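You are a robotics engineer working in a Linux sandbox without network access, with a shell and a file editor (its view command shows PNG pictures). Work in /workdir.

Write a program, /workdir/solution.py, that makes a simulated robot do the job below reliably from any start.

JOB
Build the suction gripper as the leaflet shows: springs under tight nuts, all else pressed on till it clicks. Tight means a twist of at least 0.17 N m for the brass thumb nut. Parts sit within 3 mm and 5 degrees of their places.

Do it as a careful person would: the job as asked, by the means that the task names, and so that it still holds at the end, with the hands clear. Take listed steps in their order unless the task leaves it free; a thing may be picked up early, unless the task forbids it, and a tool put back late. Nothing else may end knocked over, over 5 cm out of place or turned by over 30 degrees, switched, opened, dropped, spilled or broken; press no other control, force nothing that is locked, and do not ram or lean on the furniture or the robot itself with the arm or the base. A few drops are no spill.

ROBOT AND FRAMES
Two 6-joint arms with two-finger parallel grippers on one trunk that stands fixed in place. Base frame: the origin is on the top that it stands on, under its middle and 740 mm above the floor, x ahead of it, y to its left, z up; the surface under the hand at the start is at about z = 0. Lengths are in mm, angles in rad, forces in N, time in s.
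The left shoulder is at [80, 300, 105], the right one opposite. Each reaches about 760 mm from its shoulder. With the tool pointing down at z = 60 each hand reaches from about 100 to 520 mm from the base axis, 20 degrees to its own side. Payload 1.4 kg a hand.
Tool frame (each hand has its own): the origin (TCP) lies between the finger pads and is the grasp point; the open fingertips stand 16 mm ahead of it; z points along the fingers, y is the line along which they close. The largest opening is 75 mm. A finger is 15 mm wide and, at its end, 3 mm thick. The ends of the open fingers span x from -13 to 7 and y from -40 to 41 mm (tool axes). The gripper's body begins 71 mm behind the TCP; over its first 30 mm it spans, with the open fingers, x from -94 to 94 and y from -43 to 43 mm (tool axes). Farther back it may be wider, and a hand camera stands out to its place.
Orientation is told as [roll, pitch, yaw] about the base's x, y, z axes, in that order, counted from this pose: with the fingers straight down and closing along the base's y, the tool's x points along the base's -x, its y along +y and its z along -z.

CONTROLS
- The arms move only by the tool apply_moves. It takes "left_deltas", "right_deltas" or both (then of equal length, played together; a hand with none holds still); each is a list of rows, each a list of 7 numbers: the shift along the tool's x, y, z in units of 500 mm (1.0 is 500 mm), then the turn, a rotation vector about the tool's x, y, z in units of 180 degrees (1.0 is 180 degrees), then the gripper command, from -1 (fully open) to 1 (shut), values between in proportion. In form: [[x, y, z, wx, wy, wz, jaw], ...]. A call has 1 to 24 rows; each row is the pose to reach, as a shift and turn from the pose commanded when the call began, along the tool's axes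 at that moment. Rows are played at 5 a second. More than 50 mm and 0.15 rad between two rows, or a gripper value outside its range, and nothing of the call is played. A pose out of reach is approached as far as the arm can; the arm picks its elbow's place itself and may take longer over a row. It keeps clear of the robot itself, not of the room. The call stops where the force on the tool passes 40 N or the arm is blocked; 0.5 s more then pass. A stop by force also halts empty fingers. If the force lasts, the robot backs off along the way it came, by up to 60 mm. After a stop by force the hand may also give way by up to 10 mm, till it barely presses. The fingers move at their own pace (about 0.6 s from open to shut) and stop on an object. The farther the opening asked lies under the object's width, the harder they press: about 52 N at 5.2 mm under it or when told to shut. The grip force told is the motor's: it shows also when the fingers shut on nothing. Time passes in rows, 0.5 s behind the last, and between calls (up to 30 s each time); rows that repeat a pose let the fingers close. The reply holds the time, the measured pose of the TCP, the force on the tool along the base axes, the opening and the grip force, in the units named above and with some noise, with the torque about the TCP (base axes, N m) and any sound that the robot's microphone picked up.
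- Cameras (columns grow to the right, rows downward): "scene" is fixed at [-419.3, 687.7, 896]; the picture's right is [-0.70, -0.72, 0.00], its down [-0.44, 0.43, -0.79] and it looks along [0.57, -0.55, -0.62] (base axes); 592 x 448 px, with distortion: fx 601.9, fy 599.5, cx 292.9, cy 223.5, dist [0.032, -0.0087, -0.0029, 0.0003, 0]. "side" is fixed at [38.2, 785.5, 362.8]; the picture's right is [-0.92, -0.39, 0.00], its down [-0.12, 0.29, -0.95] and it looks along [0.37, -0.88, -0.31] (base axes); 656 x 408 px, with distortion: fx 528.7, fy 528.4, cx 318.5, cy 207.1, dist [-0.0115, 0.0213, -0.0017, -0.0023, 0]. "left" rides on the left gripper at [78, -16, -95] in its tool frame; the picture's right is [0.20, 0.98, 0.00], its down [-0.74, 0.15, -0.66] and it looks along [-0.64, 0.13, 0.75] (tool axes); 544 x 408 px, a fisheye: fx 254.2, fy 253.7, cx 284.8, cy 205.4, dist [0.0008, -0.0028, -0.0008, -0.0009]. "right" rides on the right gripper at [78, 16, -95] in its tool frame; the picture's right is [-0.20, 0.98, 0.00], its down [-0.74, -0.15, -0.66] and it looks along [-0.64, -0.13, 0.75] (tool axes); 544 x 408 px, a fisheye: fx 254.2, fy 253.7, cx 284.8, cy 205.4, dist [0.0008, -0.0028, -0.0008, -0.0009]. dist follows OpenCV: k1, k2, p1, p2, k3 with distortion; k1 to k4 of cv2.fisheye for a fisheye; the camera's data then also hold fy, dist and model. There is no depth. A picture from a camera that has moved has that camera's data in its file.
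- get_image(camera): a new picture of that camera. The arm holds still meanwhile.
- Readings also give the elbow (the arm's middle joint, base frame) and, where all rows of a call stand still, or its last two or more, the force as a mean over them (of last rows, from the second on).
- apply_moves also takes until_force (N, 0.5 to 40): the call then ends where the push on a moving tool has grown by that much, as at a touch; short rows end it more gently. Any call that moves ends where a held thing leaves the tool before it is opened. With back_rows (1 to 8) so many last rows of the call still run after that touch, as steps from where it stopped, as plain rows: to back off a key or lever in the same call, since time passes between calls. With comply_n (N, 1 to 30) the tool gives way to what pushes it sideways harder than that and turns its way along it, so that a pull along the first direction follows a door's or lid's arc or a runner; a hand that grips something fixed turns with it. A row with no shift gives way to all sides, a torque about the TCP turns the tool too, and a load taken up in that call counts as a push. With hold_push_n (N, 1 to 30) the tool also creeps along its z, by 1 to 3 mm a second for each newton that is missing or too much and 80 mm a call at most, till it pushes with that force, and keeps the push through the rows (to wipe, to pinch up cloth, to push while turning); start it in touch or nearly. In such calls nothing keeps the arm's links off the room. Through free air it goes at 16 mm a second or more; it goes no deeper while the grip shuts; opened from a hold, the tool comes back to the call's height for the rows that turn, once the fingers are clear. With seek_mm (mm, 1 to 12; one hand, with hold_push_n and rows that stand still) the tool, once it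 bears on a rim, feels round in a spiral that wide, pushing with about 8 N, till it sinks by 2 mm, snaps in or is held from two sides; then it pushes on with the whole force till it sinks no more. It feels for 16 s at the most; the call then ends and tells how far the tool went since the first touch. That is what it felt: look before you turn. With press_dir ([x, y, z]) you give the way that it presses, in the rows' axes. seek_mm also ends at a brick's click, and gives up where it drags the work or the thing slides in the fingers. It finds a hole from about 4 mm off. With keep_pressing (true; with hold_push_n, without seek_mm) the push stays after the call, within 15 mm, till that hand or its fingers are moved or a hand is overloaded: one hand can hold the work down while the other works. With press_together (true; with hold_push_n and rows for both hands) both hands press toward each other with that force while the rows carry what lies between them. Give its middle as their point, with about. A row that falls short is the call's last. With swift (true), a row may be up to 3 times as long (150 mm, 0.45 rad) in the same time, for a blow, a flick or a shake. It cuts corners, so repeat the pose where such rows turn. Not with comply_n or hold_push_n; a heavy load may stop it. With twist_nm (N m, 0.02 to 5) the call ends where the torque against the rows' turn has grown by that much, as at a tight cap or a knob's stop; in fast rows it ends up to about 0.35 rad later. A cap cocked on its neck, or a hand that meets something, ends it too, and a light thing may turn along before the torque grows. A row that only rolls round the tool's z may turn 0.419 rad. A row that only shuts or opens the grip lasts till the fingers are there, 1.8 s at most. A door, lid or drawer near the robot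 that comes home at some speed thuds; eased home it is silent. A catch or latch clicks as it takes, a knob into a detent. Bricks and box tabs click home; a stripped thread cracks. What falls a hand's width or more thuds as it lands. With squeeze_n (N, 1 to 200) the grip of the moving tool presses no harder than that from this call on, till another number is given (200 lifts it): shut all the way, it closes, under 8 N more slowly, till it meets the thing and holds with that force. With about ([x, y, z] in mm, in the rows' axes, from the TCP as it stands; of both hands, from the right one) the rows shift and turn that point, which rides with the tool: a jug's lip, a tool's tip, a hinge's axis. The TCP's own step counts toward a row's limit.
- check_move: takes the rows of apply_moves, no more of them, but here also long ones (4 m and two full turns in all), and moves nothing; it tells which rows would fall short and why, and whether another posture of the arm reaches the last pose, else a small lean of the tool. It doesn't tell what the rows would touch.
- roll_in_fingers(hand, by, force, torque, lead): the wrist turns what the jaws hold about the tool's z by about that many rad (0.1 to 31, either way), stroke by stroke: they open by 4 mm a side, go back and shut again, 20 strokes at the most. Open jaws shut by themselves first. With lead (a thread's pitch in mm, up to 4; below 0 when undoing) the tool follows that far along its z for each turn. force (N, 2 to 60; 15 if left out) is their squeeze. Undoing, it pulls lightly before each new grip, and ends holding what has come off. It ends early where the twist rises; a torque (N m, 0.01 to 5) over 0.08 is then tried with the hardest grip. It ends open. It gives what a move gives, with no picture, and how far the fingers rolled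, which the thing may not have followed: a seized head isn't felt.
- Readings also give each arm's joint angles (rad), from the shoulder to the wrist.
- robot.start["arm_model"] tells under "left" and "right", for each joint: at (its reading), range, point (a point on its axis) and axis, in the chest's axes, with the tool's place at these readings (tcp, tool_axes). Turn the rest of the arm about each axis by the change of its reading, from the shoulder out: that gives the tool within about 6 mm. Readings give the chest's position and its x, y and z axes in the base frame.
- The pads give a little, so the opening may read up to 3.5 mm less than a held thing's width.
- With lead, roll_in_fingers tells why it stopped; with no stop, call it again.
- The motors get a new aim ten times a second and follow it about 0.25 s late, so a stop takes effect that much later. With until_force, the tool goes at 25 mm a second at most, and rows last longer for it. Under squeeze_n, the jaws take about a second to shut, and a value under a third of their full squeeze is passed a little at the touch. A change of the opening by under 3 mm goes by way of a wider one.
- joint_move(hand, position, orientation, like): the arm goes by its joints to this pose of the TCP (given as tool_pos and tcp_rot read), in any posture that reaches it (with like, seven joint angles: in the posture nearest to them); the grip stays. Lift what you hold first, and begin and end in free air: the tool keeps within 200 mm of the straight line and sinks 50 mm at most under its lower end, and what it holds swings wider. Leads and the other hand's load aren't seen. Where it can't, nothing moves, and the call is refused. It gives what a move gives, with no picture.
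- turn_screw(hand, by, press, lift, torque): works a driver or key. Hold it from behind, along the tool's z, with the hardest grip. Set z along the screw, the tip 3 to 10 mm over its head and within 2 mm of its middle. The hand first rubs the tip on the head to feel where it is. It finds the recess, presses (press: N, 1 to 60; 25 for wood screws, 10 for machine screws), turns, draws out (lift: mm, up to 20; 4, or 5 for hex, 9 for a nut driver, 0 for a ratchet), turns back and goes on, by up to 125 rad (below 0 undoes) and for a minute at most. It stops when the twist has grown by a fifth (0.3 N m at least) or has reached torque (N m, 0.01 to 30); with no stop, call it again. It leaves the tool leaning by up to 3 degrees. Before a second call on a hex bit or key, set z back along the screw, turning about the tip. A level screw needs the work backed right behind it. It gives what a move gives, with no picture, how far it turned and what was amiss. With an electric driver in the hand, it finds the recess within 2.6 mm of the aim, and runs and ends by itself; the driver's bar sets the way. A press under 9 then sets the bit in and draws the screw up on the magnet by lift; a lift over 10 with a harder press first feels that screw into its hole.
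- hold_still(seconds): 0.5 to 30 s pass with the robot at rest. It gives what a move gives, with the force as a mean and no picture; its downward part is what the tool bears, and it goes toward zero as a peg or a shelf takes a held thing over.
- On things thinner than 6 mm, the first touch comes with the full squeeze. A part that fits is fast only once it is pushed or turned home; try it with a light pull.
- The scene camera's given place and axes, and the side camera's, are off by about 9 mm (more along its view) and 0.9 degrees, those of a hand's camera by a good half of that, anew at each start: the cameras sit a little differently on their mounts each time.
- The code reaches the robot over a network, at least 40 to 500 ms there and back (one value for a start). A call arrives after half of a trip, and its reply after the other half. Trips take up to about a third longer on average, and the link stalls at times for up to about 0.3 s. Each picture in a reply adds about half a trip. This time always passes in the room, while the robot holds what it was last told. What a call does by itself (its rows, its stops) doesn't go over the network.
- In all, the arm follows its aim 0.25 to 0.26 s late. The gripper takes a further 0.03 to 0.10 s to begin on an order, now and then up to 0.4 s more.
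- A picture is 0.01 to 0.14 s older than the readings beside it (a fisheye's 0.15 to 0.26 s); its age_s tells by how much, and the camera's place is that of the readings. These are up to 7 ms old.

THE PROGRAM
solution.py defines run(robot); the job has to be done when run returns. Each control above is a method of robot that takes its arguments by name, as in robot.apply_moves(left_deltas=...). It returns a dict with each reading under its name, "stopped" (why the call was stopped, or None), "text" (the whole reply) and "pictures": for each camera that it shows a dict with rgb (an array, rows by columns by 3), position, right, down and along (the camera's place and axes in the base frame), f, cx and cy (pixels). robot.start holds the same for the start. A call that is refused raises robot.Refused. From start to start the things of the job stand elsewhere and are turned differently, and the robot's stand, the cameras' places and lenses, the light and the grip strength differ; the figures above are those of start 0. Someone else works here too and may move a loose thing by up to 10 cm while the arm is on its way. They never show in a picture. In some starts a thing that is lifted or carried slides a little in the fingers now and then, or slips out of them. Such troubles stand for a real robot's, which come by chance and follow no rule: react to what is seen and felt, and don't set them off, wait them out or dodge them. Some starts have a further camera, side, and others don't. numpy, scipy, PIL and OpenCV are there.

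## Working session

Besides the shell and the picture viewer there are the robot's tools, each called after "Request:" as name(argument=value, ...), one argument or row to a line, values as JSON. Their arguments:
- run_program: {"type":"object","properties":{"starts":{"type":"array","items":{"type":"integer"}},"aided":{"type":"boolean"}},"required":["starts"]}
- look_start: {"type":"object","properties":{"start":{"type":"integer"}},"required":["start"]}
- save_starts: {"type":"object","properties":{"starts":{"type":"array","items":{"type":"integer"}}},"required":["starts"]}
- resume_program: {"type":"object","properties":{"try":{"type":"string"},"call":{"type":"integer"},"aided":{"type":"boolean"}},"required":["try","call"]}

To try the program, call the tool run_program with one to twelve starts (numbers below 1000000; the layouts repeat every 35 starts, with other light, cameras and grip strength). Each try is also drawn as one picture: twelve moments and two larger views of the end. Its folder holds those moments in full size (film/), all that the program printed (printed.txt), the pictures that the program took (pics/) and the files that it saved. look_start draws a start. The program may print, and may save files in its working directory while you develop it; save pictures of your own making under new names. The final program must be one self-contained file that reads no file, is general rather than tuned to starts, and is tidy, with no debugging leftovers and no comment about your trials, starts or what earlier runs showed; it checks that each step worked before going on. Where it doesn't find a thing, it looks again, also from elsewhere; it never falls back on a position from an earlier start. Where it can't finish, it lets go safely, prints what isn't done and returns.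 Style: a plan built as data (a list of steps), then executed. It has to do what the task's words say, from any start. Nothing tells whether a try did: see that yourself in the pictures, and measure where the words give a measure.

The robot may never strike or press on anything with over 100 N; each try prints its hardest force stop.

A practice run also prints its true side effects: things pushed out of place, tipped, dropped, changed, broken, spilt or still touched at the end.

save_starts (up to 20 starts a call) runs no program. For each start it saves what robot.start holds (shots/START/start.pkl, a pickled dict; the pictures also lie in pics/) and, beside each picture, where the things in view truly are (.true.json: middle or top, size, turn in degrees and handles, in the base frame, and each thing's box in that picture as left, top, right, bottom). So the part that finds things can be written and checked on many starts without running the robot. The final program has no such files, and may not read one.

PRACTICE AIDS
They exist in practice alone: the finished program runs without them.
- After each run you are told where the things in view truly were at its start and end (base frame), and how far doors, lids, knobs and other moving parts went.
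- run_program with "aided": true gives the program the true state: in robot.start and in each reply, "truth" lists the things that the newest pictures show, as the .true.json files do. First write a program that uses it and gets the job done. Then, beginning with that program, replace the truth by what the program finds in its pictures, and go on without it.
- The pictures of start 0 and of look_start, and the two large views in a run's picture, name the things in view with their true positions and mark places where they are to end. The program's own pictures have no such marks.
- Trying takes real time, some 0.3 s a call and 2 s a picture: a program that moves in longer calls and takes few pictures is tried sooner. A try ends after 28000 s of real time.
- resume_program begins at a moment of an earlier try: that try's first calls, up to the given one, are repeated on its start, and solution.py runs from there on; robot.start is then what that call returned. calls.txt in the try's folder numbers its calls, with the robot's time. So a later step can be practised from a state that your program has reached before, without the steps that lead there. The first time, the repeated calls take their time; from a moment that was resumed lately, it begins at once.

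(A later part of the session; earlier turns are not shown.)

```bash
cd /workdir && ls && wc -l src/*.py && cat src/a_head.py src/b_things.py
```

```text
__pycache__
aim.py
base0.py
calib.pkl
cams0.pkl
dev.py
devhead.py
devplates.py
e1.py
e1m.py
e2m.py
e3m.py
e4m.py
e4s.py
kin.py
last.sh
lay.py
m1.py
mk.sh
mont.py
off.py
pics
plates.pkl
runs
setaim.sh
shots
solution.py
src
src_v1
start0
t1.py
t10.py
t11.py
t12.py
t13.py
t14.py
t2.py
t20.py
t3.py
t4.py
t5.py
t6.py
t7.py
t8.py
t9.py
v
vis0.py
x1.py
xh.py
   76 src/a_head.py
  146 src/b_things.py
  369 src/c_vis.py
  156 src/d_arm.py
  159 src/e_bench.py
  163 src/f_plan.py
  308 src/g_work.py
 1377 total
"""Builds the suction gripper of the leaflet with two soft arms and their hand cameras.

The arms are calibrated against their own fingers and the gripper plate, the loose parts are
mapped, and the leaflet's steps are worked off from a list. Lengths are in mm, angles in rad.
A pose is a pair (position, rotation matrix).
"""
from collections import Counter
from copy import copy, deepcopy
from dataclasses import dataclass
from functools import cache
from itertools import product

import cv2
import numpy as np
from scipy.spatial.transform import Rotation

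cv2.setNumThreads(1)
norm = np.linalg.norm
UP = np.array([0.0, 0.0, 1.0])


class Trouble(Exception):
    """A step did not go as it should."""


# ---------------------------------------------------------------- geometry

def rx(a):
    c, s = np.cos(a), np.sin(a)
    return np.array([[1, 0, 0], [0, c, -s], [0, s, c]])


def ry(a):
    c, s = np.cos(a), np.sin(a)
    return np.array([[c, 0, s], [0, 1, 0], [-s, 0, c]])


def rz(a):
    c, s = np.cos(a), np.sin(a)
    return np.array([[c, -s, 0], [s, c, 0], [0, 0, 1]])


def turn(vector):
    return cv2.Rodrigues(np.array(vector, float))[0]


def turn_of(matrix):
    return Rotation.from_matrix(matrix).as_rotvec()


def wrap(angle, period=2 * np.pi):
    return (angle + period / 2) % period - period / 2


def chain(a, b):
    return a[0] + a[1] @ b[0], a[1] @ b[1]


def invert(pose):
    return -pose[1].T @ pose[0], pose[1].T


def raised(pose, height):
    return pose[0] + height * UP, pose[1]


def lathe(*rings):
    """Corner points of a convex solid of revolution, from (radius, height) pairs."""
    angles = np.linspace(0, 2 * np.pi, 32, endpoint=False)
    return np.array([(r * np.cos(a), r * np.sin(a), z) for r, z in rings for a in angles])


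def block(length, width, bottom, top):
    return np.array(list(product((-length / 2, length / 2), (-width / 2, width / 2), (bottom, top))))


# ---------------------------------------------------------------- the kit

@dataclass(frozen=True, eq=False)
class Kind:
    """A sort of thing. Its origin is the middle of its underside."""
    name: str
    colour: str
    solids: list          # convex pieces that have that colour
    radius: float
    height: float
    width: float = 0.0    # across the fingers
    pinch: float = 0.0    # height at which the fingertips hold it
    coloured: float = 99  # height up to which its outline has that colour
    squeeze: float = 35   # N


KEY = Kind("key", "blue", [block(32, 10, 5.5, 7)], 17, 7)
PEG = Kind("peg", "yellow", [lathe((6, 0), (6, 8.5), (5.5, 9))], 6, 9)
PORT = Kind("port", "yellow", [lathe((4, 0), (4, 6.8), (2.8, 8))], 4, 8)
TIP = Kind("stud tip", "yellow", [lathe((3, 0), (3, 7), (2, 8))], 4, 8)

CAP = Kind("blanking cap", "red", [lathe((9, 0), (9, 17), (8, 18))], 9, 18, 18, 5)
EJECTOR = Kind("vacuum ejector", "blue", [block(50, 24, 0, 24)], 28, 32, 24, 7)
SILENCER = Kind("silencer", "yellow", [lathe((9, 0), (9, 25), (8, 26))], 9, 26, 18, 7, squeeze=14)
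PROBE = Kind("box probe", "yellow", [lathe((12, 0), (12, 13)), lathe((9, 12), (9, 44))], 12, 52, 18, 18, 43)
SPRING = Kind("spring", "dark", [lathe((8, 0), (8, 2)), lathe((7.2, 1), (7.2, 25)), lathe((8.2, 23), (8.2, 26))], 8.5, 26, 16, 7, squeeze=25)
NUT = Kind("brass thumb nut", "yellow", [lathe((12.3, 0), (12.3, 15), (11.3, 16))], 12.5, 16, 25, 4)
CUP = Kind("suction cup", "green", [lathe((9, 0), (9, 12)), lathe((9, 10), (16, 15), (18, 37))], 18, 37, 36, 12)
LOOSE = (CAP, EJECTOR, SILENCER, PROBE, SPRING, NUT, CUP)

PLATE_HALF = np.array([68.0, 108.0])
PLATE_TOP = 50.0
STUD_TOP = 102.0
EJECTOR_TOP = PLATE_TOP + 24
SPRING_TOP = PLATE_TOP + SPRING.height
THREAD_LENGTH, THREAD_PITCH = 7.5, 1.25
STUDS = ((45, 85), (45, -85), (-45, 85), (-45, -85))
PORTS = ((50, 0), (-50, 0))
KEY_AT, PEG_AT = (0, 24), (0, -38)
FITTINGS = ([(KEY, (*KEY_AT, PLATE_TOP)), (PEG, (*PEG_AT, PLATE_TOP))]
            + [(PORT, (*at, PLATE_TOP)) for at in PORTS]
            + [(TIP, (*at, STUD_TOP - TIP.height)) for at in STUDS])


# ---------------------------------------------------------------- the arm's build

DOWN = np.diag([-1.0, 1.0, -1.0])
JOINT_MIN = np.array([-2.583, -1.536, 0.38, -1.536, 0.035, -2.059])
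JOINT_MAX = np.array([3.019, 2.059, 3.054, 1.536, 3.107, 2.059])
UPPER_ARM, FOREARM, FOREARM_BEND = 264.07, np.hypot(245, 60), np.arctan2(60, 245)
WRIST, HAND, TCP_OFFSET = 74.0, 166.27, 44.0
FULL_GAP, FINGER_END = 75.0, 16.0
# Sections through a finger: z, front x, back x, and y of the inner, outer front and outer back edge.
FINGER = np.array([(16, 5.9, -6.1, 0.0, 2.8, 2.0), (-10.5, 5.8, -29.3, 0.75, 7.5, 4.0),
                   (-45, 6.0, -61.3, 3.2, 21.6, 6.0), (-62, 6.0, -77.0, 4.4, 24.0, 22.0)])


def shoulder(side):
    """The point of the first joint's axis at shoulder height; side is 1 (left) or -1 (right)."""
    return np.array([60.0, 300.0 * side, 105.0])


def forward(q, side):
    R = rz(-side * q[0])
    p = shoulder(side) + 20 * R[:, 0]
    R = R @ ry(q[1])
    p = p + UPPER_ARM * R[:, 2]
    R = R @ ry(q[2] - np.pi / 2)
    p = p + R @ (245, 0, 60)
    R = R @ ry(q[3] - np.pi / 2)
    p = p - WRIST * R[:, 2]
    R = R @ rx(side * (q[4] - np.pi / 2)) @ rz(side * q[5])
    return p + R @ (-TCP_OFFSET, 0, -HAND), R @ DOWN


def inverse(pose, side):
    """Joint angles of a pose. One that is too far away gives a stretched elbow, out of its range."""
    p, R = pose
    w = p - TCP_OFFSET * R[:, 0] - HAND * R[:, 2] - shoulder(side)
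    azimuth = np.arctan2(w[1], w[0])
    M = rz(-azimuth) @ R @ DOWN
    pitch, roll, spin = np.arctan2(M[0, 2], M[2, 2]), -np.arcsin(M[1, 2]), np.arctan2(M[1, 0], M[1, 1])
    r = np.hypot(w[0], w[1]) - 20 + WRIST * np.sin(pitch)
    z = w[2] + WRIST * np.cos(pitch)
    bend = np.arccos(min(1, max(-1, (r * r + z * z - UPPER_ARM ** 2 - FOREARM ** 2) / (2 * UPPER_ARM * FOREARM))))
    upper = np.arctan2(r, z) - np.arctan2(FOREARM * np.sin(bend), UPPER_ARM + FOREARM * np.cos(bend))
    elbow = bend + FOREARM_BEND
    return np.array([-side * azimuth, upper, elbow, pitch - upper - elbow + np.pi,
                     side * roll + np.pi / 2, side * spin])


def joint_room(q):
    """How far the joint nearest to an end of its range is from it."""
    return min((q - JOINT_MIN).min(), (JOINT_MAX - q).min())


def finger_solids(gap, side):
    rings = [np.array([(front, inner, z), (front, outer, z), (back, rear, z), (back, inner, z)])
             for z, front, back, inner, outer, rear in FINGER]
    return [(np.vstack(pair) + (0, gap / 2, 0)) * (1, side, 1) for pair in zip(rings, rings[1:])]


@cache
def hand_points(gap, side):
    """Points all over the fingers, the gripper's body and the camera, in the tool's frame."""
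    points = []
    for z in np.r_[16:-30:-6, -32:-63:-10]:
        front, back, inner, outer, rear = (np.interp(-z, -FINGER[:, 0], column) for column in FINGER.T[1:])
        for share in np.linspace(0, 1, int((front - back) / 12) + 2):
            points += [(front + share * (back - front), way * (gap / 2 + y), z)
                       for way in (1, -1) for y in (inner, outer + share * (rear - outer))]
    points += product(np.linspace(-94, 6, 8), np.linspace(-48, 48, 7), (-68,))
    points += product((-94, -44, 6), (-48, 0, 48), (-110, -160))
    points += product((62, 78, 94), np.array([-16, 0, 16]) - 16 * side, (-78, -112))
    return np.array(points, float)


def body_room(q, side, gap):
    """How far the hand is from its own arm's base and upper arm."""
    p, R = forward(q, side)
    points = (hand_points(gap, side) @ R.T + p - shoulder(side)) @ rz(-side * q[0])
    base = np.hypot(np.hypot(points[:, 0], points[:, 1]), np.maximum(points[:, 2], 0)) - 67
    points = (points - (20, 0, 0)) @ ry(q[1])
    link = np.hypot(np.hypot(points[:, 0], points[:, 1]), np.minimum(points[:, 2], 0)) - 47
    return min(base.min(), link.min())


def attitude(yaw, lean):
    """The tool pointing down, or by lean towards the direction yaw, with its fingers closing level."""
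    return rz(yaw) @ ry(-lean) @ DOWN


def heading(side, p):
    return np.arctan2(*(p[:2] - shoulder(side)[:2])[::-1])


def distance(side, p):
    return norm(p[:2] - shoulder(side)[:2])


def slope(function, x, step=1e-4):
    """Value and Jacobian of a function."""
    value = function(x)
    return value, np.array([(function(x + step * e) - value) / step for e in np.eye(len(x))]).T
```

```bash
cd /workdir && cat src/c_vis.py
```

```text
# ---------------------------------------------------------------- pictures

@dataclass
class Fit:
    """The outcome of fitting an outline to a picture."""
    values: np.ndarray
    spread: np.ndarray    # covariance of the values
    support: float        # share of the visible outline that lies on an edge
    visible: float        # share of the outline that is in view


class View:
    """A hand camera's picture, with the arm's state at that time."""

    def __init__(self, picture, side, q, slack, gap):
        self.side, self.q, self.slack, self.gap = side, q, slack, gap
        self.rgb = picture["rgb"]
        self.focal = np.array([picture["f"], picture["fy"]])
        self.centre = np.array([picture["cx"], picture["cy"]])
        self.bulge = np.r_[np.array(picture["dist"])[3::-1], 1.0]
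        self.camera = self.mount = self.hidden = self.balanced = None
        self.maps = {}

    def lens(self, points):
        """Pixels of points in the camera's frame."""
        r = np.hypot(points[..., 0], points[..., 1]) + 1e-9
        angle = np.arctan2(r, points[..., 2])
        bent = angle * np.polyval(self.bulge, np.minimum(angle, 1.3) ** 2)
        return points[..., :2] * (bent / r)[..., None] * self.focal + self.centre

    def pixel(self, points):
        return self.lens((np.asarray(points, float) - self.camera[0]) @ self.camera[1])

    def ground(self, pixels, height):
        """Where the rays through pixels meet a level plane."""
        m = (np.asarray(pixels, float) - self.centre) / self.focal
        bent = np.hypot(m[..., 0], m[..., 1]) + 1e-9
        angle = bent
        for _ in range(4):
            angle = bent / np.polyval(self.bulge, np.minimum(angle, 1.3) ** 2)
        ray = np.concatenate([m * (np.sin(angle) / bent)[..., None], np.cos(angle)[..., None]], -1)
        ray = ray @ self.camera[1].T
        return self.camera[0] + ray * ((height - self.camera[0][2]) / np.minimum(ray[..., 2], -1e-3))[..., None]

    def paint(self, mask, solids, pose):
        """Fills in the silhouette of solids whose pose is given in the camera's frame."""
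        for solid in solids:
            rim = self.outline([solid], pose, 6)[1]
            cv2.fillPoly(mask, [np.round(rim * 8).astype(np.int32)], 1, shift=3)
        return mask

    def prepare(self, mount):
        """Masks the hand and the lens's rim, and takes the table's colour as white."""
        self.mount = mount
        rows, columns = np.indices(self.rgb.shape[:2])
        mask = (np.hypot(columns - columns.mean(), rows - rows.mean()) > 0.485 * columns.shape[1]).astype(np.uint8)
        body = block(96, 110, -110, -60) + (-42, 0, 0)
        self.paint(mask, finger_solids(self.gap, 1) + finger_solids(self.gap, -1) + [body], invert(mount))
        self.hidden = cv2.dilate(mask, np.ones((5, 5), np.uint8)) > 0
        rgb = self.rgb.astype(np.float32)
        sample = rgb[:240:4, ::4][~self.hidden[:240:4, ::4]]
        sample = sample[sample.max(1) >= min(70, np.median(sample))] + 1
        tint = sample / sample.mean(1, keepdims=True)
        warm = tint[:, 0] - tint[:, 2]
        low, high = np.percentile(warm, (50, 85))
        self.balanced = rgb / np.median(tint[(warm >= low) & (warm <= high)], 0)

    def behind(self, things):
        """The same view without what lies behind some (solids, pose) pairs."""
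        mask = np.zeros(self.hidden.shape, np.uint8)
        for solids, pose in things:
            pose = chain(invert(self.camera), pose)
            self.paint(mask, [solid for solid in solids if (solid @ pose[1][2] + pose[0][2]).min() > 5], pose)
        view = copy(self)
        view.hidden = self.hidden | (cv2.dilate(mask, np.ones((3, 3), np.uint8)) > 0)
        return view

    def shows(self, pixels):
        u, v = np.round(pixels).astype(int).T
        rows, columns = self.hidden.shape
        inside = (u >= 3) & (u < columns - 3) & (v >= 3) & (v < rows - 3)
        return inside & ~self.hidden[np.clip(v, 0, rows - 1), np.clip(u, 0, columns - 1)]

    def colour(self, name):
        """Two maps of a colour: its amount, which mixes linearly at edges, and its share of the brightness."""
        if name not in self.maps:
            r, g, b = cv2.split(cv2.GaussianBlur(self.balanced, (0, 0), 0.7))
            bright = np.maximum(np.maximum(r, g), b)
            if name == "dark":
                bright = cv2.morphologyEx(bright, cv2.MORPH_OPEN, cv2.getStructuringElement(cv2.MORPH_ELLIPSE, (5, 5)))
                around = cv2.morphologyEx(bright, cv2.MORPH_CLOSE, np.ones((45, 45), np.uint8))
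                self.maps[name] = -bright, (around - bright) / (around + 15) - 0.15
            else:
                amount = {"red": 1.5 * r - 2.25 * g + 0.75 * b, "green": g - r,
                          "blue": np.minimum(b - r, 2 * (b - g)), "yellow": np.minimum(r - b, 2 * (g - b))}[name]
                self.maps[name] = amount, amount / (bright + 15)
        return self.maps[name]

    def blobs(self, colour):
        """The pixels at the hearts of a colour's patches, and the patches' half widths there."""
        mask = ((self.colour(colour)[1] > 0.2) & ~self.hidden).astype(np.uint8)
        cv2.drawContours(mask, cv2.findContours(mask, cv2.RETR_EXTERNAL, cv2.CHAIN_APPROX_SIMPLE)[0], -1, 1, -1)
        depth = cv2.GaussianBlur(cv2.distanceTransform(mask, cv2.DIST_L2, 5), (0, 0), 1.5)
        peaks = (depth == cv2.dilate(depth, np.ones((11, 11), np.uint8))) & (depth > 1.3)
        pixels = cv2.connectedComponentsWithStats(peaks.astype(np.uint8))[3][1:]
        return pixels, depth[tuple(np.round(pixels).astype(int).T[::-1])] + 1

    def outline(self, solids, pose, spacing=1.5):
        """The silhouette of solids posed in the camera's frame: own points, pixels, outward normals."""
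        middle = pose[0] + pose[1] @ np.vstack(solids).mean(0)
        along = middle / norm(middle)
        right = np.array([along[2], 0, -along[0]]) / np.hypot(along[0], along[2])
        axes = np.array([right, np.cross(along, right), along]).T

        def flat(points):
            g = (points @ pose[1].T + pose[0]) @ axes
            return g[:, :2] / np.maximum(g[:, 2:], 1.0) * self.focal[0]

        hulls = []
        for solid in solids:
            order = cv2.convexHull(flat(solid).astype(np.float32), returnPoints=False)[:, 0]
            corners = solid[np.r_[order, order[0]]]
            hulls.append((corners, flat(corners)))
        points, tangents = [], []
        for corners, hull in hulls:
            sides = np.diff(hull, axis=0)
            lengths = np.hypot(*sides.T)
            ends = np.r_[0, np.cumsum(lengths)]
            count = int(np.clip(ends[-1] / spacing, 12, 400))
            run = (np.arange(count) + 0.5) * ends[-1] / count
            i = np.searchsorted(ends, run) - 1
            tangent = corners[i + 1] - corners[i]
            point = corners[i] + tangent * ((run - ends[i]) / lengths[i])[:, None]
            outside = flat(point) + 0.3 * sides[i, ::-1] * (1, -1) / lengths[i, None]
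            free = np.ones(count, bool)
            for _, other in hulls:
                if other is not hull:
                    e, d = np.diff(other, axis=0), outside[:, None] - other[:-1]
                    free &= ~(e[:, 0] * d[..., 1] > e[:, 1] * d[..., 0]).all(1)
            points.append(point[free])
            tangents.append(tangent[free])
        points, tangents = np.vstack(points), np.vstack(tangents)
        pixels = self.lens(points @ pose[1].T + pose[0])
        step = self.lens((points + 1e-3 * tangents) @ pose[1].T + pose[0]) - pixels
        return points, pixels, step[:, ::-1] * (1, -1) / (norm(step, axis=1, keepdims=True) + 1e-12)

    def search(self, kind, pose, reach):
        """The shift, within reach pixels, that lays a thing's outline best on its colour's edges."""
        _, pixels, normals = self.outline(kind.solids, pose, 3)
        steps = np.arange(-int(reach), int(reach) + 1)
        shifts = np.stack(np.meshgrid(steps, steps), -1).reshape(-1, 2)
        shifts = shifts[np.hypot(*shifts.T) <= reach]
        share = self.colour(kind.colour)[1]
        spots = pixels + shifts[:, None]
        contrast = sample(share, spots - 1.5 * normals) - sample(share, spots + 1.5 * normals)
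        contrast *= self.shows(spots.reshape(-1, 2)).reshape(contrast.shape)
        return shifts[np.tanh(contrast / 0.25).sum(1).argmax()]

    def fit(self, kind, posed, values, prior):
        """Fits the values of posed(values), a pose in the camera's frame; prior is their spread about zero."""
        amount, share = self.colour(kind.colour)
        # One more value: by how many pixels blur and shading swell the outline.
        values, weight = np.r_[values, 0.0], np.diag(1 / np.r_[prior, 0.4] ** 2)
        for reach in (3, 2, 1.5):
            points, pixels, normals = self.outline(kind.solids, posed(values[:-1]))
            pixels = pixels + (values[-1] - 0.35) * normals
            visible = self.shows(pixels).mean()
            seen = self.shows(pixels) & (points[:, 2] <= kind.coloured)
            if seen.sum() < 8:
                return Fit(values[:-1], np.linalg.inv(weight)[:-1, :-1], 0.0, 0.0)
            points, pixels, normals = points[seen], pixels[seen], normals[seen]

            def across(v):
                p, R = posed(v[:-1])
                return (self.lens(points @ R.T + p) * normals).sum(1) + v[-1]

            miss, sharp = find_edges(amount, pixels, normals, reach)
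            edge = pixels + miss[:, None] * normals
            clear = (sharp > 0) & (sample(share, edge - 1.5 * normals) - sample(share, edge + 1.5 * normals) > 0.1)
            trust = clear / (1 + (3 * miss / reach) ** 2) * min(1, 40 / len(miss))
            J = slope(across, values)[1]
            spread = np.linalg.inv(J.T @ (J * trust[:, None]) + weight)
            step = spread @ (J.T @ (trust * miss) - weight @ values)
            values = values + step
        return Fit(values[:-1], spread[:-1, :-1], np.mean(clear & (abs(miss - J @ step) < 0.9)), visible)

    def spot(self, kind, pose, reach):
        """Finds a thing near its expected pose: the pixel of its middle and the fit."""
        p, R = chain(invert(self.camera), pose)
        middle = p + R[:, 2] * kind.height / 2
        sideways = np.linalg.pinv(slope(self.lens, middle)[1])
        fit = self.fit(kind, lambda v: (p + sideways @ v, R), self.search(kind, (p, R), reach), (50, 50))
        return self.lens(middle + sideways @ fit.values), fit


def sample(image, pixels):
    spots = np.asarray(pixels, np.float32)
    rows = spots.reshape(len(spots), -1, 2)
    return cv2.remap(image, rows, None, cv2.INTER_LINEAR, borderMode=cv2.BORDER_REPLICATE).reshape(spots.shape[:-1])


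def find_edges(image, pixels, normals, reach):
    """Along each normal, how far out the image falls most steeply, and by how much."""
    steps = np.arange(-reach - 1.25, reach + 1.3, 0.5)
    profile = sample(image, pixels[:, None] + normals[:, None] * steps[:, None])
    fall = profile[:, :-3] - profile[:, 3:]
    best = fall[:, 1:-1].argmax(1) + 1
    before, peak, after = (fall[np.arange(len(best)), best + k] for k in (-1, 0, 1))
    between = np.clip((before - after) / np.minimum(before - 2 * peak + after, -1e-6), -1, 1)
    return steps[best] + 0.75 + 0.25 * between, peak * ((peak >= before) & (peak >= after))


def shifted_mount(mount, error):
    return mount[0] + error[:3], turn(error[3:]) @ mount[1]


def fit_mount(views, mount):
    """How the camera truly sits on the hand, from the open fingers in several pictures: error, covariance."""
    view = views[0]
    dark = -cv2.GaussianBlur(np.mean([v.rgb.mean(2, dtype=np.float32) for v in views], 0), (0, 0), 0.7)
    weight = np.diag(1 / np.array([6, 6, 6, 0.007, 0.007, 0.007]) ** 2)

    def rim(side, error, upto):
        points, pixels, normals = view.outline(finger_solids(view.gap, side)[:2], invert(shifted_mount(mount, error)))
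        keep = points[:, 2] > upto
        return points[keep], pixels[keep], normals[keep]

    def seen(points, error):
        p, R = shifted_mount(mount, error)
        return view.lens((points - p) @ R)

    error = np.zeros(6)
    shifts = np.mgrid[-45:46, -45:46].reshape(2, -1).T
    found = []
    for side in (1, -1):
        _, pixels, normals = rim(side, error, -12)
        spots = pixels + shifts[:, None]
        contrast = sample(dark, spots - 2 * normals) - sample(dark, spots + 2 * normals)
        found.append(shifts[np.minimum(contrast, 60).sum(1).argmax()])
    tips = np.array([(3, side * view.gap / 2, 8) for side in (1, -1)])
    J = slope(lambda e: seen(tips, e).ravel(), error)[1]
    error = np.linalg.solve(J.T @ J + weight, J.T @ np.concatenate(found))
    for reach in (8, 6, 5, 4, 3, 2, 2):
        points, pixels, normals = (np.vstack(both) for both in zip(rim(1, error, -40), rim(-1, error, -40)))
        miss, sharp = find_edges(dark, pixels, normals, reach)
        trust = 0.5 * (sharp > 6) / (1 + (4 * miss / reach) ** 2)
        J = slope(lambda e: (seen(points, e) * normals).sum(1), error)[1]
        spread = np.linalg.inv(J.T @ (J * trust[:, None]) + weight)
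        error = error + spread @ (J.T @ (trust * miss) - weight @ error)
    if np.mean((sharp > 6) & (abs(miss) < 1)) < 0.5:
        raise Trouble("the fingers could not be made out in a hand camera's pictures")
    return error, spread + np.diag([0.05, 0.02, 0.05, 0, 0, 0])


# ---------------------------------------------------------------- calibration

class Calibration:
    """A Kalman filter over the plate's place and the ways in which each arm differs from its readings."""
    ZERO, SHIFT, TILT, SAG, PLAY, MOUNT, LOCAL = (slice(a, b) for a, b in (
        (0, 6), (6, 9), (9, 11), (11, 14), (14, 20), (20, 26), (26, 32)))
    SIZE = 32
    LOCAL_SPREAD = np.array([0.5, 0.5, 0.5, 0.002, 0.002, 0.002])
    BACKLASH = np.array([2.6, 1.0, 0.7, 0.7, 2.1, 2.6]) / 1000
    REST = np.array([0.0, 0.44, 1.33, 1.37, 1.56, 0.0])

    def __init__(self, mounts):
        self.mounts = mounts
        mean = np.zeros(self.SIZE)
        mean[self.TILT] = 0, -0.014
        mean[self.SAG] = 0.006, 0.004, 0.012
        mean[self.PLAY] = -self.BACKLASH
        spread = np.r_[0.01, 0.02, 0.02, 0.06, 0.03, 0.03, [6] * 3, 0.008, 0.012, 0.005, 0.012, 0.012,
                       [0.0008] * 6, [6] * 3, [0.007] * 3, self.LOCAL_SPREAD]
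        self.x = np.r_[0, 0, 0, mean, mean]
        self.P = np.diag(np.r_[30, 30, 0.06, spread, spread] ** 2)
        self.last = {1: self.REST, -1: self.REST}

    def index(self, side, part=slice(None)):
        return (3 + (side < 0) * self.SIZE + np.arange(self.SIZE))[part]

    def own(self, side):
        return self.x[self.index(side)]

    def set_mount(self, side, error, spread):
        i = self.index(side, self.MOUNT)
        self.x[i], self.P[np.ix_(i, i)] = error, spread

    def nearness(self, side, q):
        """How much of the error seen in the last picture still holds in another posture."""
        return np.exp(-0.03 - norm((q - self.last[side]) * (1, 1, 1, 1, 1, 0.4)) / 0.8)

    def tool(self, side, q, slack, own=None):
        """The tool's true pose; slack tells, from -1 to 1, which way each joint last turned."""
        own = self.own(side) if own is None else own
        upper, fore = 1.05 * np.sin(q[1]), np.sin(q[1] + q[2] - FOREARM_BEND) + 0.3 * np.sin(q[1:4].sum())
        sag = own[self.SAG]
        bent = q + own[self.ZERO] + own[self.PLAY] * slack + (0, sag[0] * upper + sag[1] * fore, sag[2] * fore, 0, 0, 0)
        p, R = forward(bent, side)
        # Joint zeros turn the hand but leave its place at rest about right.
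        p = p - forward(self.REST + own[self.ZERO], side)[0] + forward(self.REST, side)[0]
        tilt, foot = turn((*own[self.TILT], 0)), shoulder(side)
        local = own[self.LOCAL] * self.nearness(side, q)
        return tilt @ (p - foot) + foot + own[self.SHIFT] + local[:3], turn(local[3:]) @ tilt @ R

    def joints(self, side, pose, slack=0.0, rounds=4):
        """The joint readings at which the tool truly has a pose."""
        asked = pose
        for _ in range(rounds):
            q = inverse(asked, side)
            read, true = forward(q, side), self.tool(side, q, slack)
            asked = pose[0] + read[0] - true[0], read[1] @ true[1].T @ pose[1]
        return inverse(asked, side)

    def mount(self, side, own=None):
        return shifted_mount(self.mounts[side], (self.own(side) if own is None else own)[self.MOUNT])

    def camera(self, view, own=None):
        return chain(self.tool(view.side, view.q, view.slack, own), self.mount(view.side, own))

    def on_plate(self, at, plate=None):
        """The pose of a place on the plate; its x runs along the key."""
        x, y, yaw = self.x[:3] if plate is None else plate
        return np.array([x, y, 0]) + rz(yaw) @ at, rz(yaw + np.pi / 2)

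    def observe(self, view, fittings):
        """Takes in the fittings that a picture shows and places its camera. Returns those that were found."""
        local, keep = self.index(view.side, self.LOCAL), self.nearness(view.side, view.q)
        self.x[local] *= keep
        self.P[local] *= keep
        self.P[:, local] *= keep
        self.P[local, local] += (1 - keep ** 2) * self.LOCAL_SPREAD ** 2
        self.last[view.side] = view.q
        used = np.r_[0:3, self.index(view.side)]
        middles = np.array([at + UP * kind.height / 2 for kind, at in fittings]).reshape(-1, 3)

        def predict(state):
            p, R = self.camera(view, state[3:])
            return view.lens((middles @ rz(state[2]).T + (*state[:2], 0) - p) @ R).ravel()

        found, J = [], None
        view.camera = self.camera(view)
        for i, (kind, at) in enumerate(fittings):
            pose, rows = self.on_plate(at), slice(2 * i, 2 * i + 2)
            expected = predict(self.x[used])[rows]
            if norm(pose[0] - view.camera[0]) > (450 if kind in (KEY, PEG) else 340) or not view.shows(expected):
                continue
            if J is None:
                J = slope(predict, self.x[used], 1e-5)[1]
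            H = np.zeros((2, len(self.x)))
            H[:, used] = J[rows]
            doubt = H @ self.P @ H.T
            reach = 2 + 3 * np.sqrt(np.linalg.eigvalsh(doubt)[1])
            if reach > {KEY: 200, PEG: 25}.get(kind, 14):
                continue
            pixel, fit = view.spot(kind, pose, min(reach, 45))
            doubt = doubt + fit.spread * 0.5 + np.eye(2) * (0.2 ** 2 + (0.02 * norm(pixel - expected)) ** 2)
            miss = pixel - expected
            if fit.visible < 0.8 or fit.support < 0.65 or miss @ np.linalg.solve(doubt, miss) > 20:
                continue
            gain = self.P @ H.T @ np.linalg.inv(doubt)
            self.x += gain @ miss
            self.P -= gain @ doubt @ gain.T
            view.camera = self.camera(view)
            found.append((kind, at))
            if norm(miss) > 3:
                J = None
        return found
```

```bash
cd /workdir && cat src/d_arm.py src/e_bench.py
```

```text
# ---------------------------------------------------------------- moving an arm

TRAVEL_HEIGHT = 160.0
PAD = np.array([-1.5, 0.0, 10.0])


class Arm:
    """One arm. Its joints trail their aims by friction, so each aim is set ahead by that much."""
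    STIFFNESS = np.array([80, 80, 80, 10, 10, 10])    # N m / rad

    def __init__(self, robot, side, calibration, sounds):
        self.robot, self.side, self.calibration, self.sounds = robot, side, calibration, sounds
        self.name = "left" if side > 0 else "right"
        self.opening = FULL_GAP
        self.friction = np.ones(6)
        self.slack = np.zeros(6)
        self.aim = self.q = inverse(read_pose(robot.start, self.name), side)
        self.read(robot.start)

    def read(self, reply):
        self.reply, before = reply, self.q
        self.q = inverse(read_pose(reply, self.name), self.side)
        self.gap = reply[self.name + "_finger_gap"]
        self.force = np.array(reply[self.name + "_contact_force"])
        self.twist = reply[self.name + "_moment"][2]
        lag, drift = self.aim - self.q, (self.q - before) / Calibration.BACKLASH
        self.slack = np.where(abs(lag) > 0.004, np.sign(lag), np.clip(self.slack + drift, -1, 1))
        self.listen(reply)

    def listen(self, reply):
        for line in reply["text"].split("\n"):
            if line.startswith("heard:"):
                self.sounds.update(line.replace(",", " ").split()[1:])

    @property
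    def pose(self):
        return self.calibration.tool(self.side, self.q, self.slack)

    def lag(self, q, way):
        """How far joints that turn these ways (1, -1 or 0) trail their aims."""
        reach = distance(self.side, forward(q, self.side)[0])
        usual = np.where(way > 0, (6, 4 + 0.043 * reach, 17, 20, 15, 11), (6, 0.075 * reach, 20, 22, 15, 11))
        return way * self.friction * usual / 1000

    def joints(self, pose, rounds=3):
        return self.calibration.joints(self.side, pose, self.slack, rounds)

    def eased(self, pose):
        """The joints for a pose, with the tool tipped outward as far as it takes to reach it."""
        across = rz(heading(self.side, pose[0])) @ (0, -1, 0)
        for tip in np.arange(0, 1.3, 0.04):
            tipped = pose[0], turn(tip * across) @ pose[1]
            q = self.joints(tipped, 1)
            if q[3] < JOINT_MAX[3] - 0.045 and q[2] > JOINT_MIN[2] + 0.1:
                break
        return np.clip(self.joints(tipped), JOINT_MIN + 0.03, JOINT_MAX - 0.03)

    def play(self, aims, **options):
        """Sends joint aims as rows, with more rows between those that lie too far apart."""
        steps, pace = [self.aim], 3.2 if options.get("swift") else 1
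        for aim in np.clip(aims, JOINT_MIN + 0.012, JOINT_MAX - 0.012):
            a, b = forward(steps[-1], self.side), forward(aim, self.side)
            count = int(max(norm(a[0] - b[0]) / 42, norm(turn_of(a[1].T @ b[1])) / 0.135) / pace) + 1
            steps += list(np.linspace(steps[-1], aim, count + 1)[1:])
        for first in range(1, len(steps), 24):
            batch, back = steps[first:first + 24], invert(forward(self.aim, self.side))
            moves = [chain(back, forward(aim, self.side)) for aim in batch]
            rows = [[*(p / 500).tolist(), *(turn_of(R) / np.pi).tolist(), 1 - 2 * self.opening / FULL_GAP] for p, R in moves]
            reply = self.robot.apply_moves(**{self.name + "_deltas": rows}, **options)
            self.aim = batch[-1]
            self.read(reply)
            if self.reply["stopped"] or "out of reach" in self.reply["text"]:
                why = self.reply["stopped"] or "a pose was out of reach"
                self.regain()
                raise Trouble(f"the {self.name} arm was stopped: {why}")

    def regain(self):
        """Gives the arm a known aim again after a call that has changed it."""
        self.aim = np.clip(self.q, JOINT_MIN + 0.03, JOINT_MAX - 0.03)
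        p, R = forward(self.aim, self.side)
        self.read(self.robot.joint_move(hand=self.name, position=p.tolist(), like=self.reply[self.name + "_joint angles"],
                                        orientation=Rotation.from_matrix(R @ DOWN).as_euler("xyz").tolist()))

    def follow(self, path, rest=1, load=None, **options):
        """Goes through joint readings, pushing with a load if one is given. Returns how each joint last turned."""
        aims, last, way = [], self.q, np.zeros(6)
        for q in path:
            moving = abs(q - last) > 0.002
            way, last = np.where(moving, np.sign(q - last), way), np.where(moving, q, last)
            play = Calibration.BACKLASH * (way - self.slack) * abs(way)
            aims.append(last + play + self.lag(q, way) + (0 if load is None else self.strain(q, PAD, load)))
        self.play(aims + aims[-1:] * rest, **options)
        return way

    def strain(self, q, point, force):
        """How far beyond q the aims must lie for a point of the tool's frame to push with a force."""
        return slope(lambda x: chain(forward(x, self.side), (point, DOWN))[0] / 1000, q)[1].T @ force / self.STIFFNESS

    def line(self, start, end, step=33.0):
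        """Joint readings along a straight line, bent where it would pass close by the arm's base."""
        turns = [turn_of(rz(-heading(self.side, p)) @ R @ DOWN) for p, R in (start, end)]
        nearest = min(220, distance(self.side, start[0]), distance(self.side, end[0]))
        sweep = heading(self.side, end[0]) - heading(self.side, start[0])
        count = int(max(norm(end[0] - start[0]) / step, norm(turns[1] - turns[0] + sweep * UP) / 0.115)) + 1
        path = []
        for share in np.arange(1, count + 1) / count:
            p = start[0] + share * (end[0] - start[0])
            outward = rz(heading(self.side, p))
            p = p + outward[:, 0] * max(nearest - distance(self.side, p), 0)
            path.append(self.eased((p, outward @ turn(turns[0] + share * (turns[1] - turns[0])) @ DOWN)))
        return path

    def glide(self, pose, step=25.0):
        self.follow(self.line(self.pose, pose, step))

    def travel(self, pose):
        """Goes up, across above everything on the bench, and down to a pose."""
        start = self.pose
        up, over = (raised(end, max(TRAVEL_HEIGHT - end[0][2], 0)) for end in (start, pose))
        path = []
        for a, b, step in ((start, up, 22), (up, over, 36), (over, pose, 25)):
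            if norm(a[0] - b[0]) > 2 or not np.allclose(a[1], b[1]):
                path += self.line(a, b, step)
                path += path[-1:]
        way = self.follow(path or [self.q])
        usual = self.lag(self.q, way)
        self.friction *= 1 + 0.1 * np.clip((self.aim - self.q - usual) * usual / (usual ** 2 + 0.006 ** 2), -0.5, 0.5)

    def settle(self, pose, within, step=25.0):
        """Glides to a pose and corrects what is left."""
        for _ in range(4):
            self.glide(pose, step)
            if norm(self.pose[0] - pose[0]) < within:
                return

    def set_opening(self, opening, rows=2, **options):
        self.opening = opening
        self.play([self.aim] * rows, **options)

    def look(self):
        reply = self.robot.get_image(camera=self.name)
        self.listen(reply)
        return View(reply["pictures"][self.name], self.side, self.q, self.slack, self.gap)


def read_pose(reply, name):
    return np.array(reply[name + "_tool_pos"]), Rotation.from_euler("xyz", reply[name + "_tcp_rot"]).as_matrix() @ DOWN


def read_mount(reply, name):
    """Where a hand's camera is said to sit, in the tool's frame."""
    picture = reply["pictures"][name]
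    axes = Rotation.from_matrix(np.array([picture["right"], picture["down"], picture["along"]]).T).as_matrix()
    return chain(invert(read_pose(reply, name)), (np.array(picture["position"]), axes))


# ---------------------------------------------------------------- what is on the bench

@dataclass(eq=False)
class Part:
    kind: Kind
    pose: tuple
    seat: tuple = None        # its place on the plate, once it is on
    seen_from: float = 1e3    # distance of the view that gave its pose
    relays: int = 0           # how often it has been set down on the way

    @property
    def middle(self):
        return self.pose[0] + self.pose[1][:, 2] * self.kind.height / 2

    def posts(self):
        """Upright cylinders that take it in: x, y, radius, top."""
        p, R = self.pose
        if self.kind is EJECTOR:
            body = [p + R @ (x, 0, 12) for x in (-15, 0, 15)]
            return [(x, y, 15, z + (9 if self.seat else 14)) for x, y, z in body]
        upright = abs(R[2, 2])
        reach = max(self.kind.height / 2 - 0.6 * self.kind.radius, 0)
        top = self.middle[2] + upright * self.kind.height / 2 + np.sqrt(max(1 - upright ** 2, 0)) * self.kind.radius
        return [(*(self.middle + R[:, 2] * z)[:2], self.kind.radius, top)
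                for z in ((0,) if upright > 0.95 else (-reach, 0, reach))]


class Bench:
    """The plate, the parts and whatever else the hands must keep clear of."""

    def __init__(self, calibration):
        self.calibration = calibration
        self.parts = []

    def loose(self, kind=None):
        return [part for part in self.parts if part.seat is None and kind in (None, part.kind)]

    def posts(self, skip=None):
        mast = (0, 0, 58, 1000)
        studs = [(*self.calibration.on_plate((*at, 0))[0][:2], 4.5, STUD_TOP) for at in STUDS]
        return np.array([mast] + studs + [post for part in self.parts if part is not skip for post in part.posts()])

    def gaps(self, points, posts):
        """How far each point is from the posts and the plate, whose top counts as a little lower to allow work on it."""
        beside = np.hypot(points[:, :1] - posts[:, 0], points[:, 1:2] - posts[:, 1]) - posts[:, 2]
        local = abs(self.from_plate(points)[:, :2]) - PLATE_HALF
        plate = np.maximum(np.hypot(*np.maximum(local, 0).T) + np.minimum(local.max(1), 0), points[:, 2] - PLATE_TOP + 4)
        return np.minimum(np.maximum(beside, points[:, 2:] - posts[:, 3]).min(1), plate)

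    def leaflet_gaps(self, points):
        """The leaflet's board leans back somewhere behind the plate."""
        x, y, z = self.from_plate(points).T
        return np.maximum(258 + 0.3 * z - x, abs(y) - 340)

    def from_plate(self, points):
        x, y, yaw = self.calibration.x[:3]
        return (points - (x, y, 0)) @ rz(yaw)

    def fittings(self):
        """The plate's marks that no part covers yet, the ejector's port among them once it is on."""
        on = [part for part in self.parts if part.seat]
        marks = FITTINGS + [(PORT, (*KEY_AT, EJECTOR_TOP)) for part in on if part.kind is EJECTOR]
        covered = [part.seat for part in on] + [(*part.seat[:2], STUD_TOP - TIP.height) for part in on if part.kind is NUT]
        return [(kind, at) for kind, at in marks if at not in covered] + [
            (part.kind, part.seat) for part in on if part.kind in (CAP, SILENCER, NUT)]

    def screens(self):
        """What can hide a part on the table: the plate, in tiles, and all that stands on it."""
        on_plate = self.calibration.on_plate
        tile = block(PLATE_HALF[1] / 2, PLATE_HALF[0], PLATE_TOP - 10, PLATE_TOP)
        return ([([tile], on_plate((*(PLATE_HALF * at), 0))) for at in product((-0.5, 0.5), (-0.75, -0.25, 0.25, 0.75))]
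                + [([lathe((4, PLATE_TOP), (4, STUD_TOP))], on_plate((*at, 0))) for at in STUDS]
                + [(part.kind.solids, part.pose) for part in self.parts if part.seat])

    def guess_plate(self, view):
        """Tries blue and yellow patches as key and peg. Yields how many fittings agree, and the plate's place."""
        keys, pegs = (view.ground(view.blobs(kind.colour)[0], PLATE_TOP + kind.height) for kind in (KEY, PEG))
        for key, peg in product(keys, pegs):
            if abs(norm(key - peg) - (KEY_AT[1] - PEG_AT[1])) < 14 and norm(key - view.camera[0]) < 430:
                yaw = wrap(np.arctan2(key[1] - peg[1], key[0] - peg[0]) - np.pi / 2)
                trial = deepcopy(self.calibration)
                trial.x[:3] = *(key - rz(yaw) @ (*KEY_AT, 0))[:2], yaw
                yield len(trial.observe(copy(view), FITTINGS)), trial.x[:3]

    def sightings(self, view, known):
        """Parts that a picture seems to show, other than the known ones."""
        rest = view.behind([(part.kind.solids, part.pose) for part in known])
        for colour in dict.fromkeys(kind.colour for kind in LOOSE):
            for pixel, half_width in zip(*rest.blobs(colour)):
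                guesses = []
                for kind in (kind for kind in LOOSE if kind.colour == colour):
                    middle = view.ground(pixel, kind.height / 2)
                    scale = view.focal[0] / norm(middle - view.camera[0])
                    if scale < 0.6 or not 0.3 < half_width / scale / kind.width < 0.9 or not self.may_hold(middle):
                        continue
                    for yaw in np.arange(6 if kind is EJECTOR else 1) * np.pi / 6:
                        part = Part(kind, (middle * (1, 1, 0), rz(yaw)))
                        part.pose, fit = locate(view, part, 2 + 0.3 * scale * max(kind.height, kind.radius))
                        if fit.visible > 0.5 and fit.support > 0.5:
                            guesses.append((fit.support, part))
                if guesses:
                    yield max(guesses, key=lambda guess: guess[0])[1]

    def may_hold(self, p):
        """Whether a loose part can be there."""
        return (self.leaflet_gaps(p[None])[0] > -15 and norm(p[:2]) > 62
                and min(distance(1, p), distance(-1, p)) > 60 and (abs(self.from_plate(p)[:2]) > PLATE_HALF - 12).any())

    def judge(self, part, views):
        """How well the pictures bear a part out, and how much they count. Takes its pose from them."""
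        found = []
        for view in sorted((view for view in views if view.shows(view.pixel(part.middle))),
                           key=lambda view: norm(part.middle - view.camera[0]))[:6]:
            far = norm(part.middle - view.camera[0])
            if far < 440:
                pose, fit = locate(view, part, 2 + 6 * view.focal[0] / far)
                if fit.visible > 0.5:
                    found.append((fit.support, fit.visible ** 2 * (300 / far) ** 2, far, pose))
        if not found:
            return 0.0, 0.0
        support, weight, far, pose = max(found, key=lambda f: f[0] ** 4 * f[1])
        if support > 0.5 and far < max(1.3 * part.seen_from, 240):
            part.pose, part.seen_from = pose, far
        supports, weights = np.array([f[:2] for f in found]).T
        return (supports @ weights / weights.sum() + support) / 2, weights.sum()

    def update(self, views):
        """Drops the loose parts that are gone from their places and adds those that are new."""
        views = [view.behind(self.screens()) for view in views]
        for part in self.loose():
            score, weight = self.judge(part, views)
            if weight > 0.8 and score < 0.3:
                self.parts.remove(part)
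        new = []
        for view in views:
            for part in self.sightings(view, self.loose() + [part for score, part in new if score > 0.85]):
                if not any(other.kind is part.kind and norm(other.middle - part.middle) < 5 for _, other in new):
                    score, weight = self.judge(part, views)
                    new.append((score - 0.1 / (weight + 0.1), part))
        for score, part in sorted(new, key=lambda pair: -pair[0]):
            if score > 0.5 and all(norm((part.middle - other.middle)[:2]) > 0.45 * (part.kind.width + other.kind.width)
                                   for other in self.loose()):
                self.parts.append(part)


def locate(view, part, reach):
    """Fits a resting part's place to a picture: its pose and the fit."""
    middle, back = part.middle, invert(view.camera)
    shift = view.search(part.kind, chain(back, part.pose), reach)
    found = view.ground(view.pixel(middle) + shift, middle[2])

    def posed(v):
        return chain((found + (v[0], v[1], 0), rz(v[2])), (part.pose[0] - middle, part.pose[1]))

    turnable = part.kind is EJECTOR or abs(part.pose[1][2, 2]) < 0.9
    fit = view.fit(part.kind, lambda v: chain(back, posed(v)), (0, 0, 0), (10, 10, 0.4 if turnable else 1e-4))
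    return posed(fit.values), fit
```

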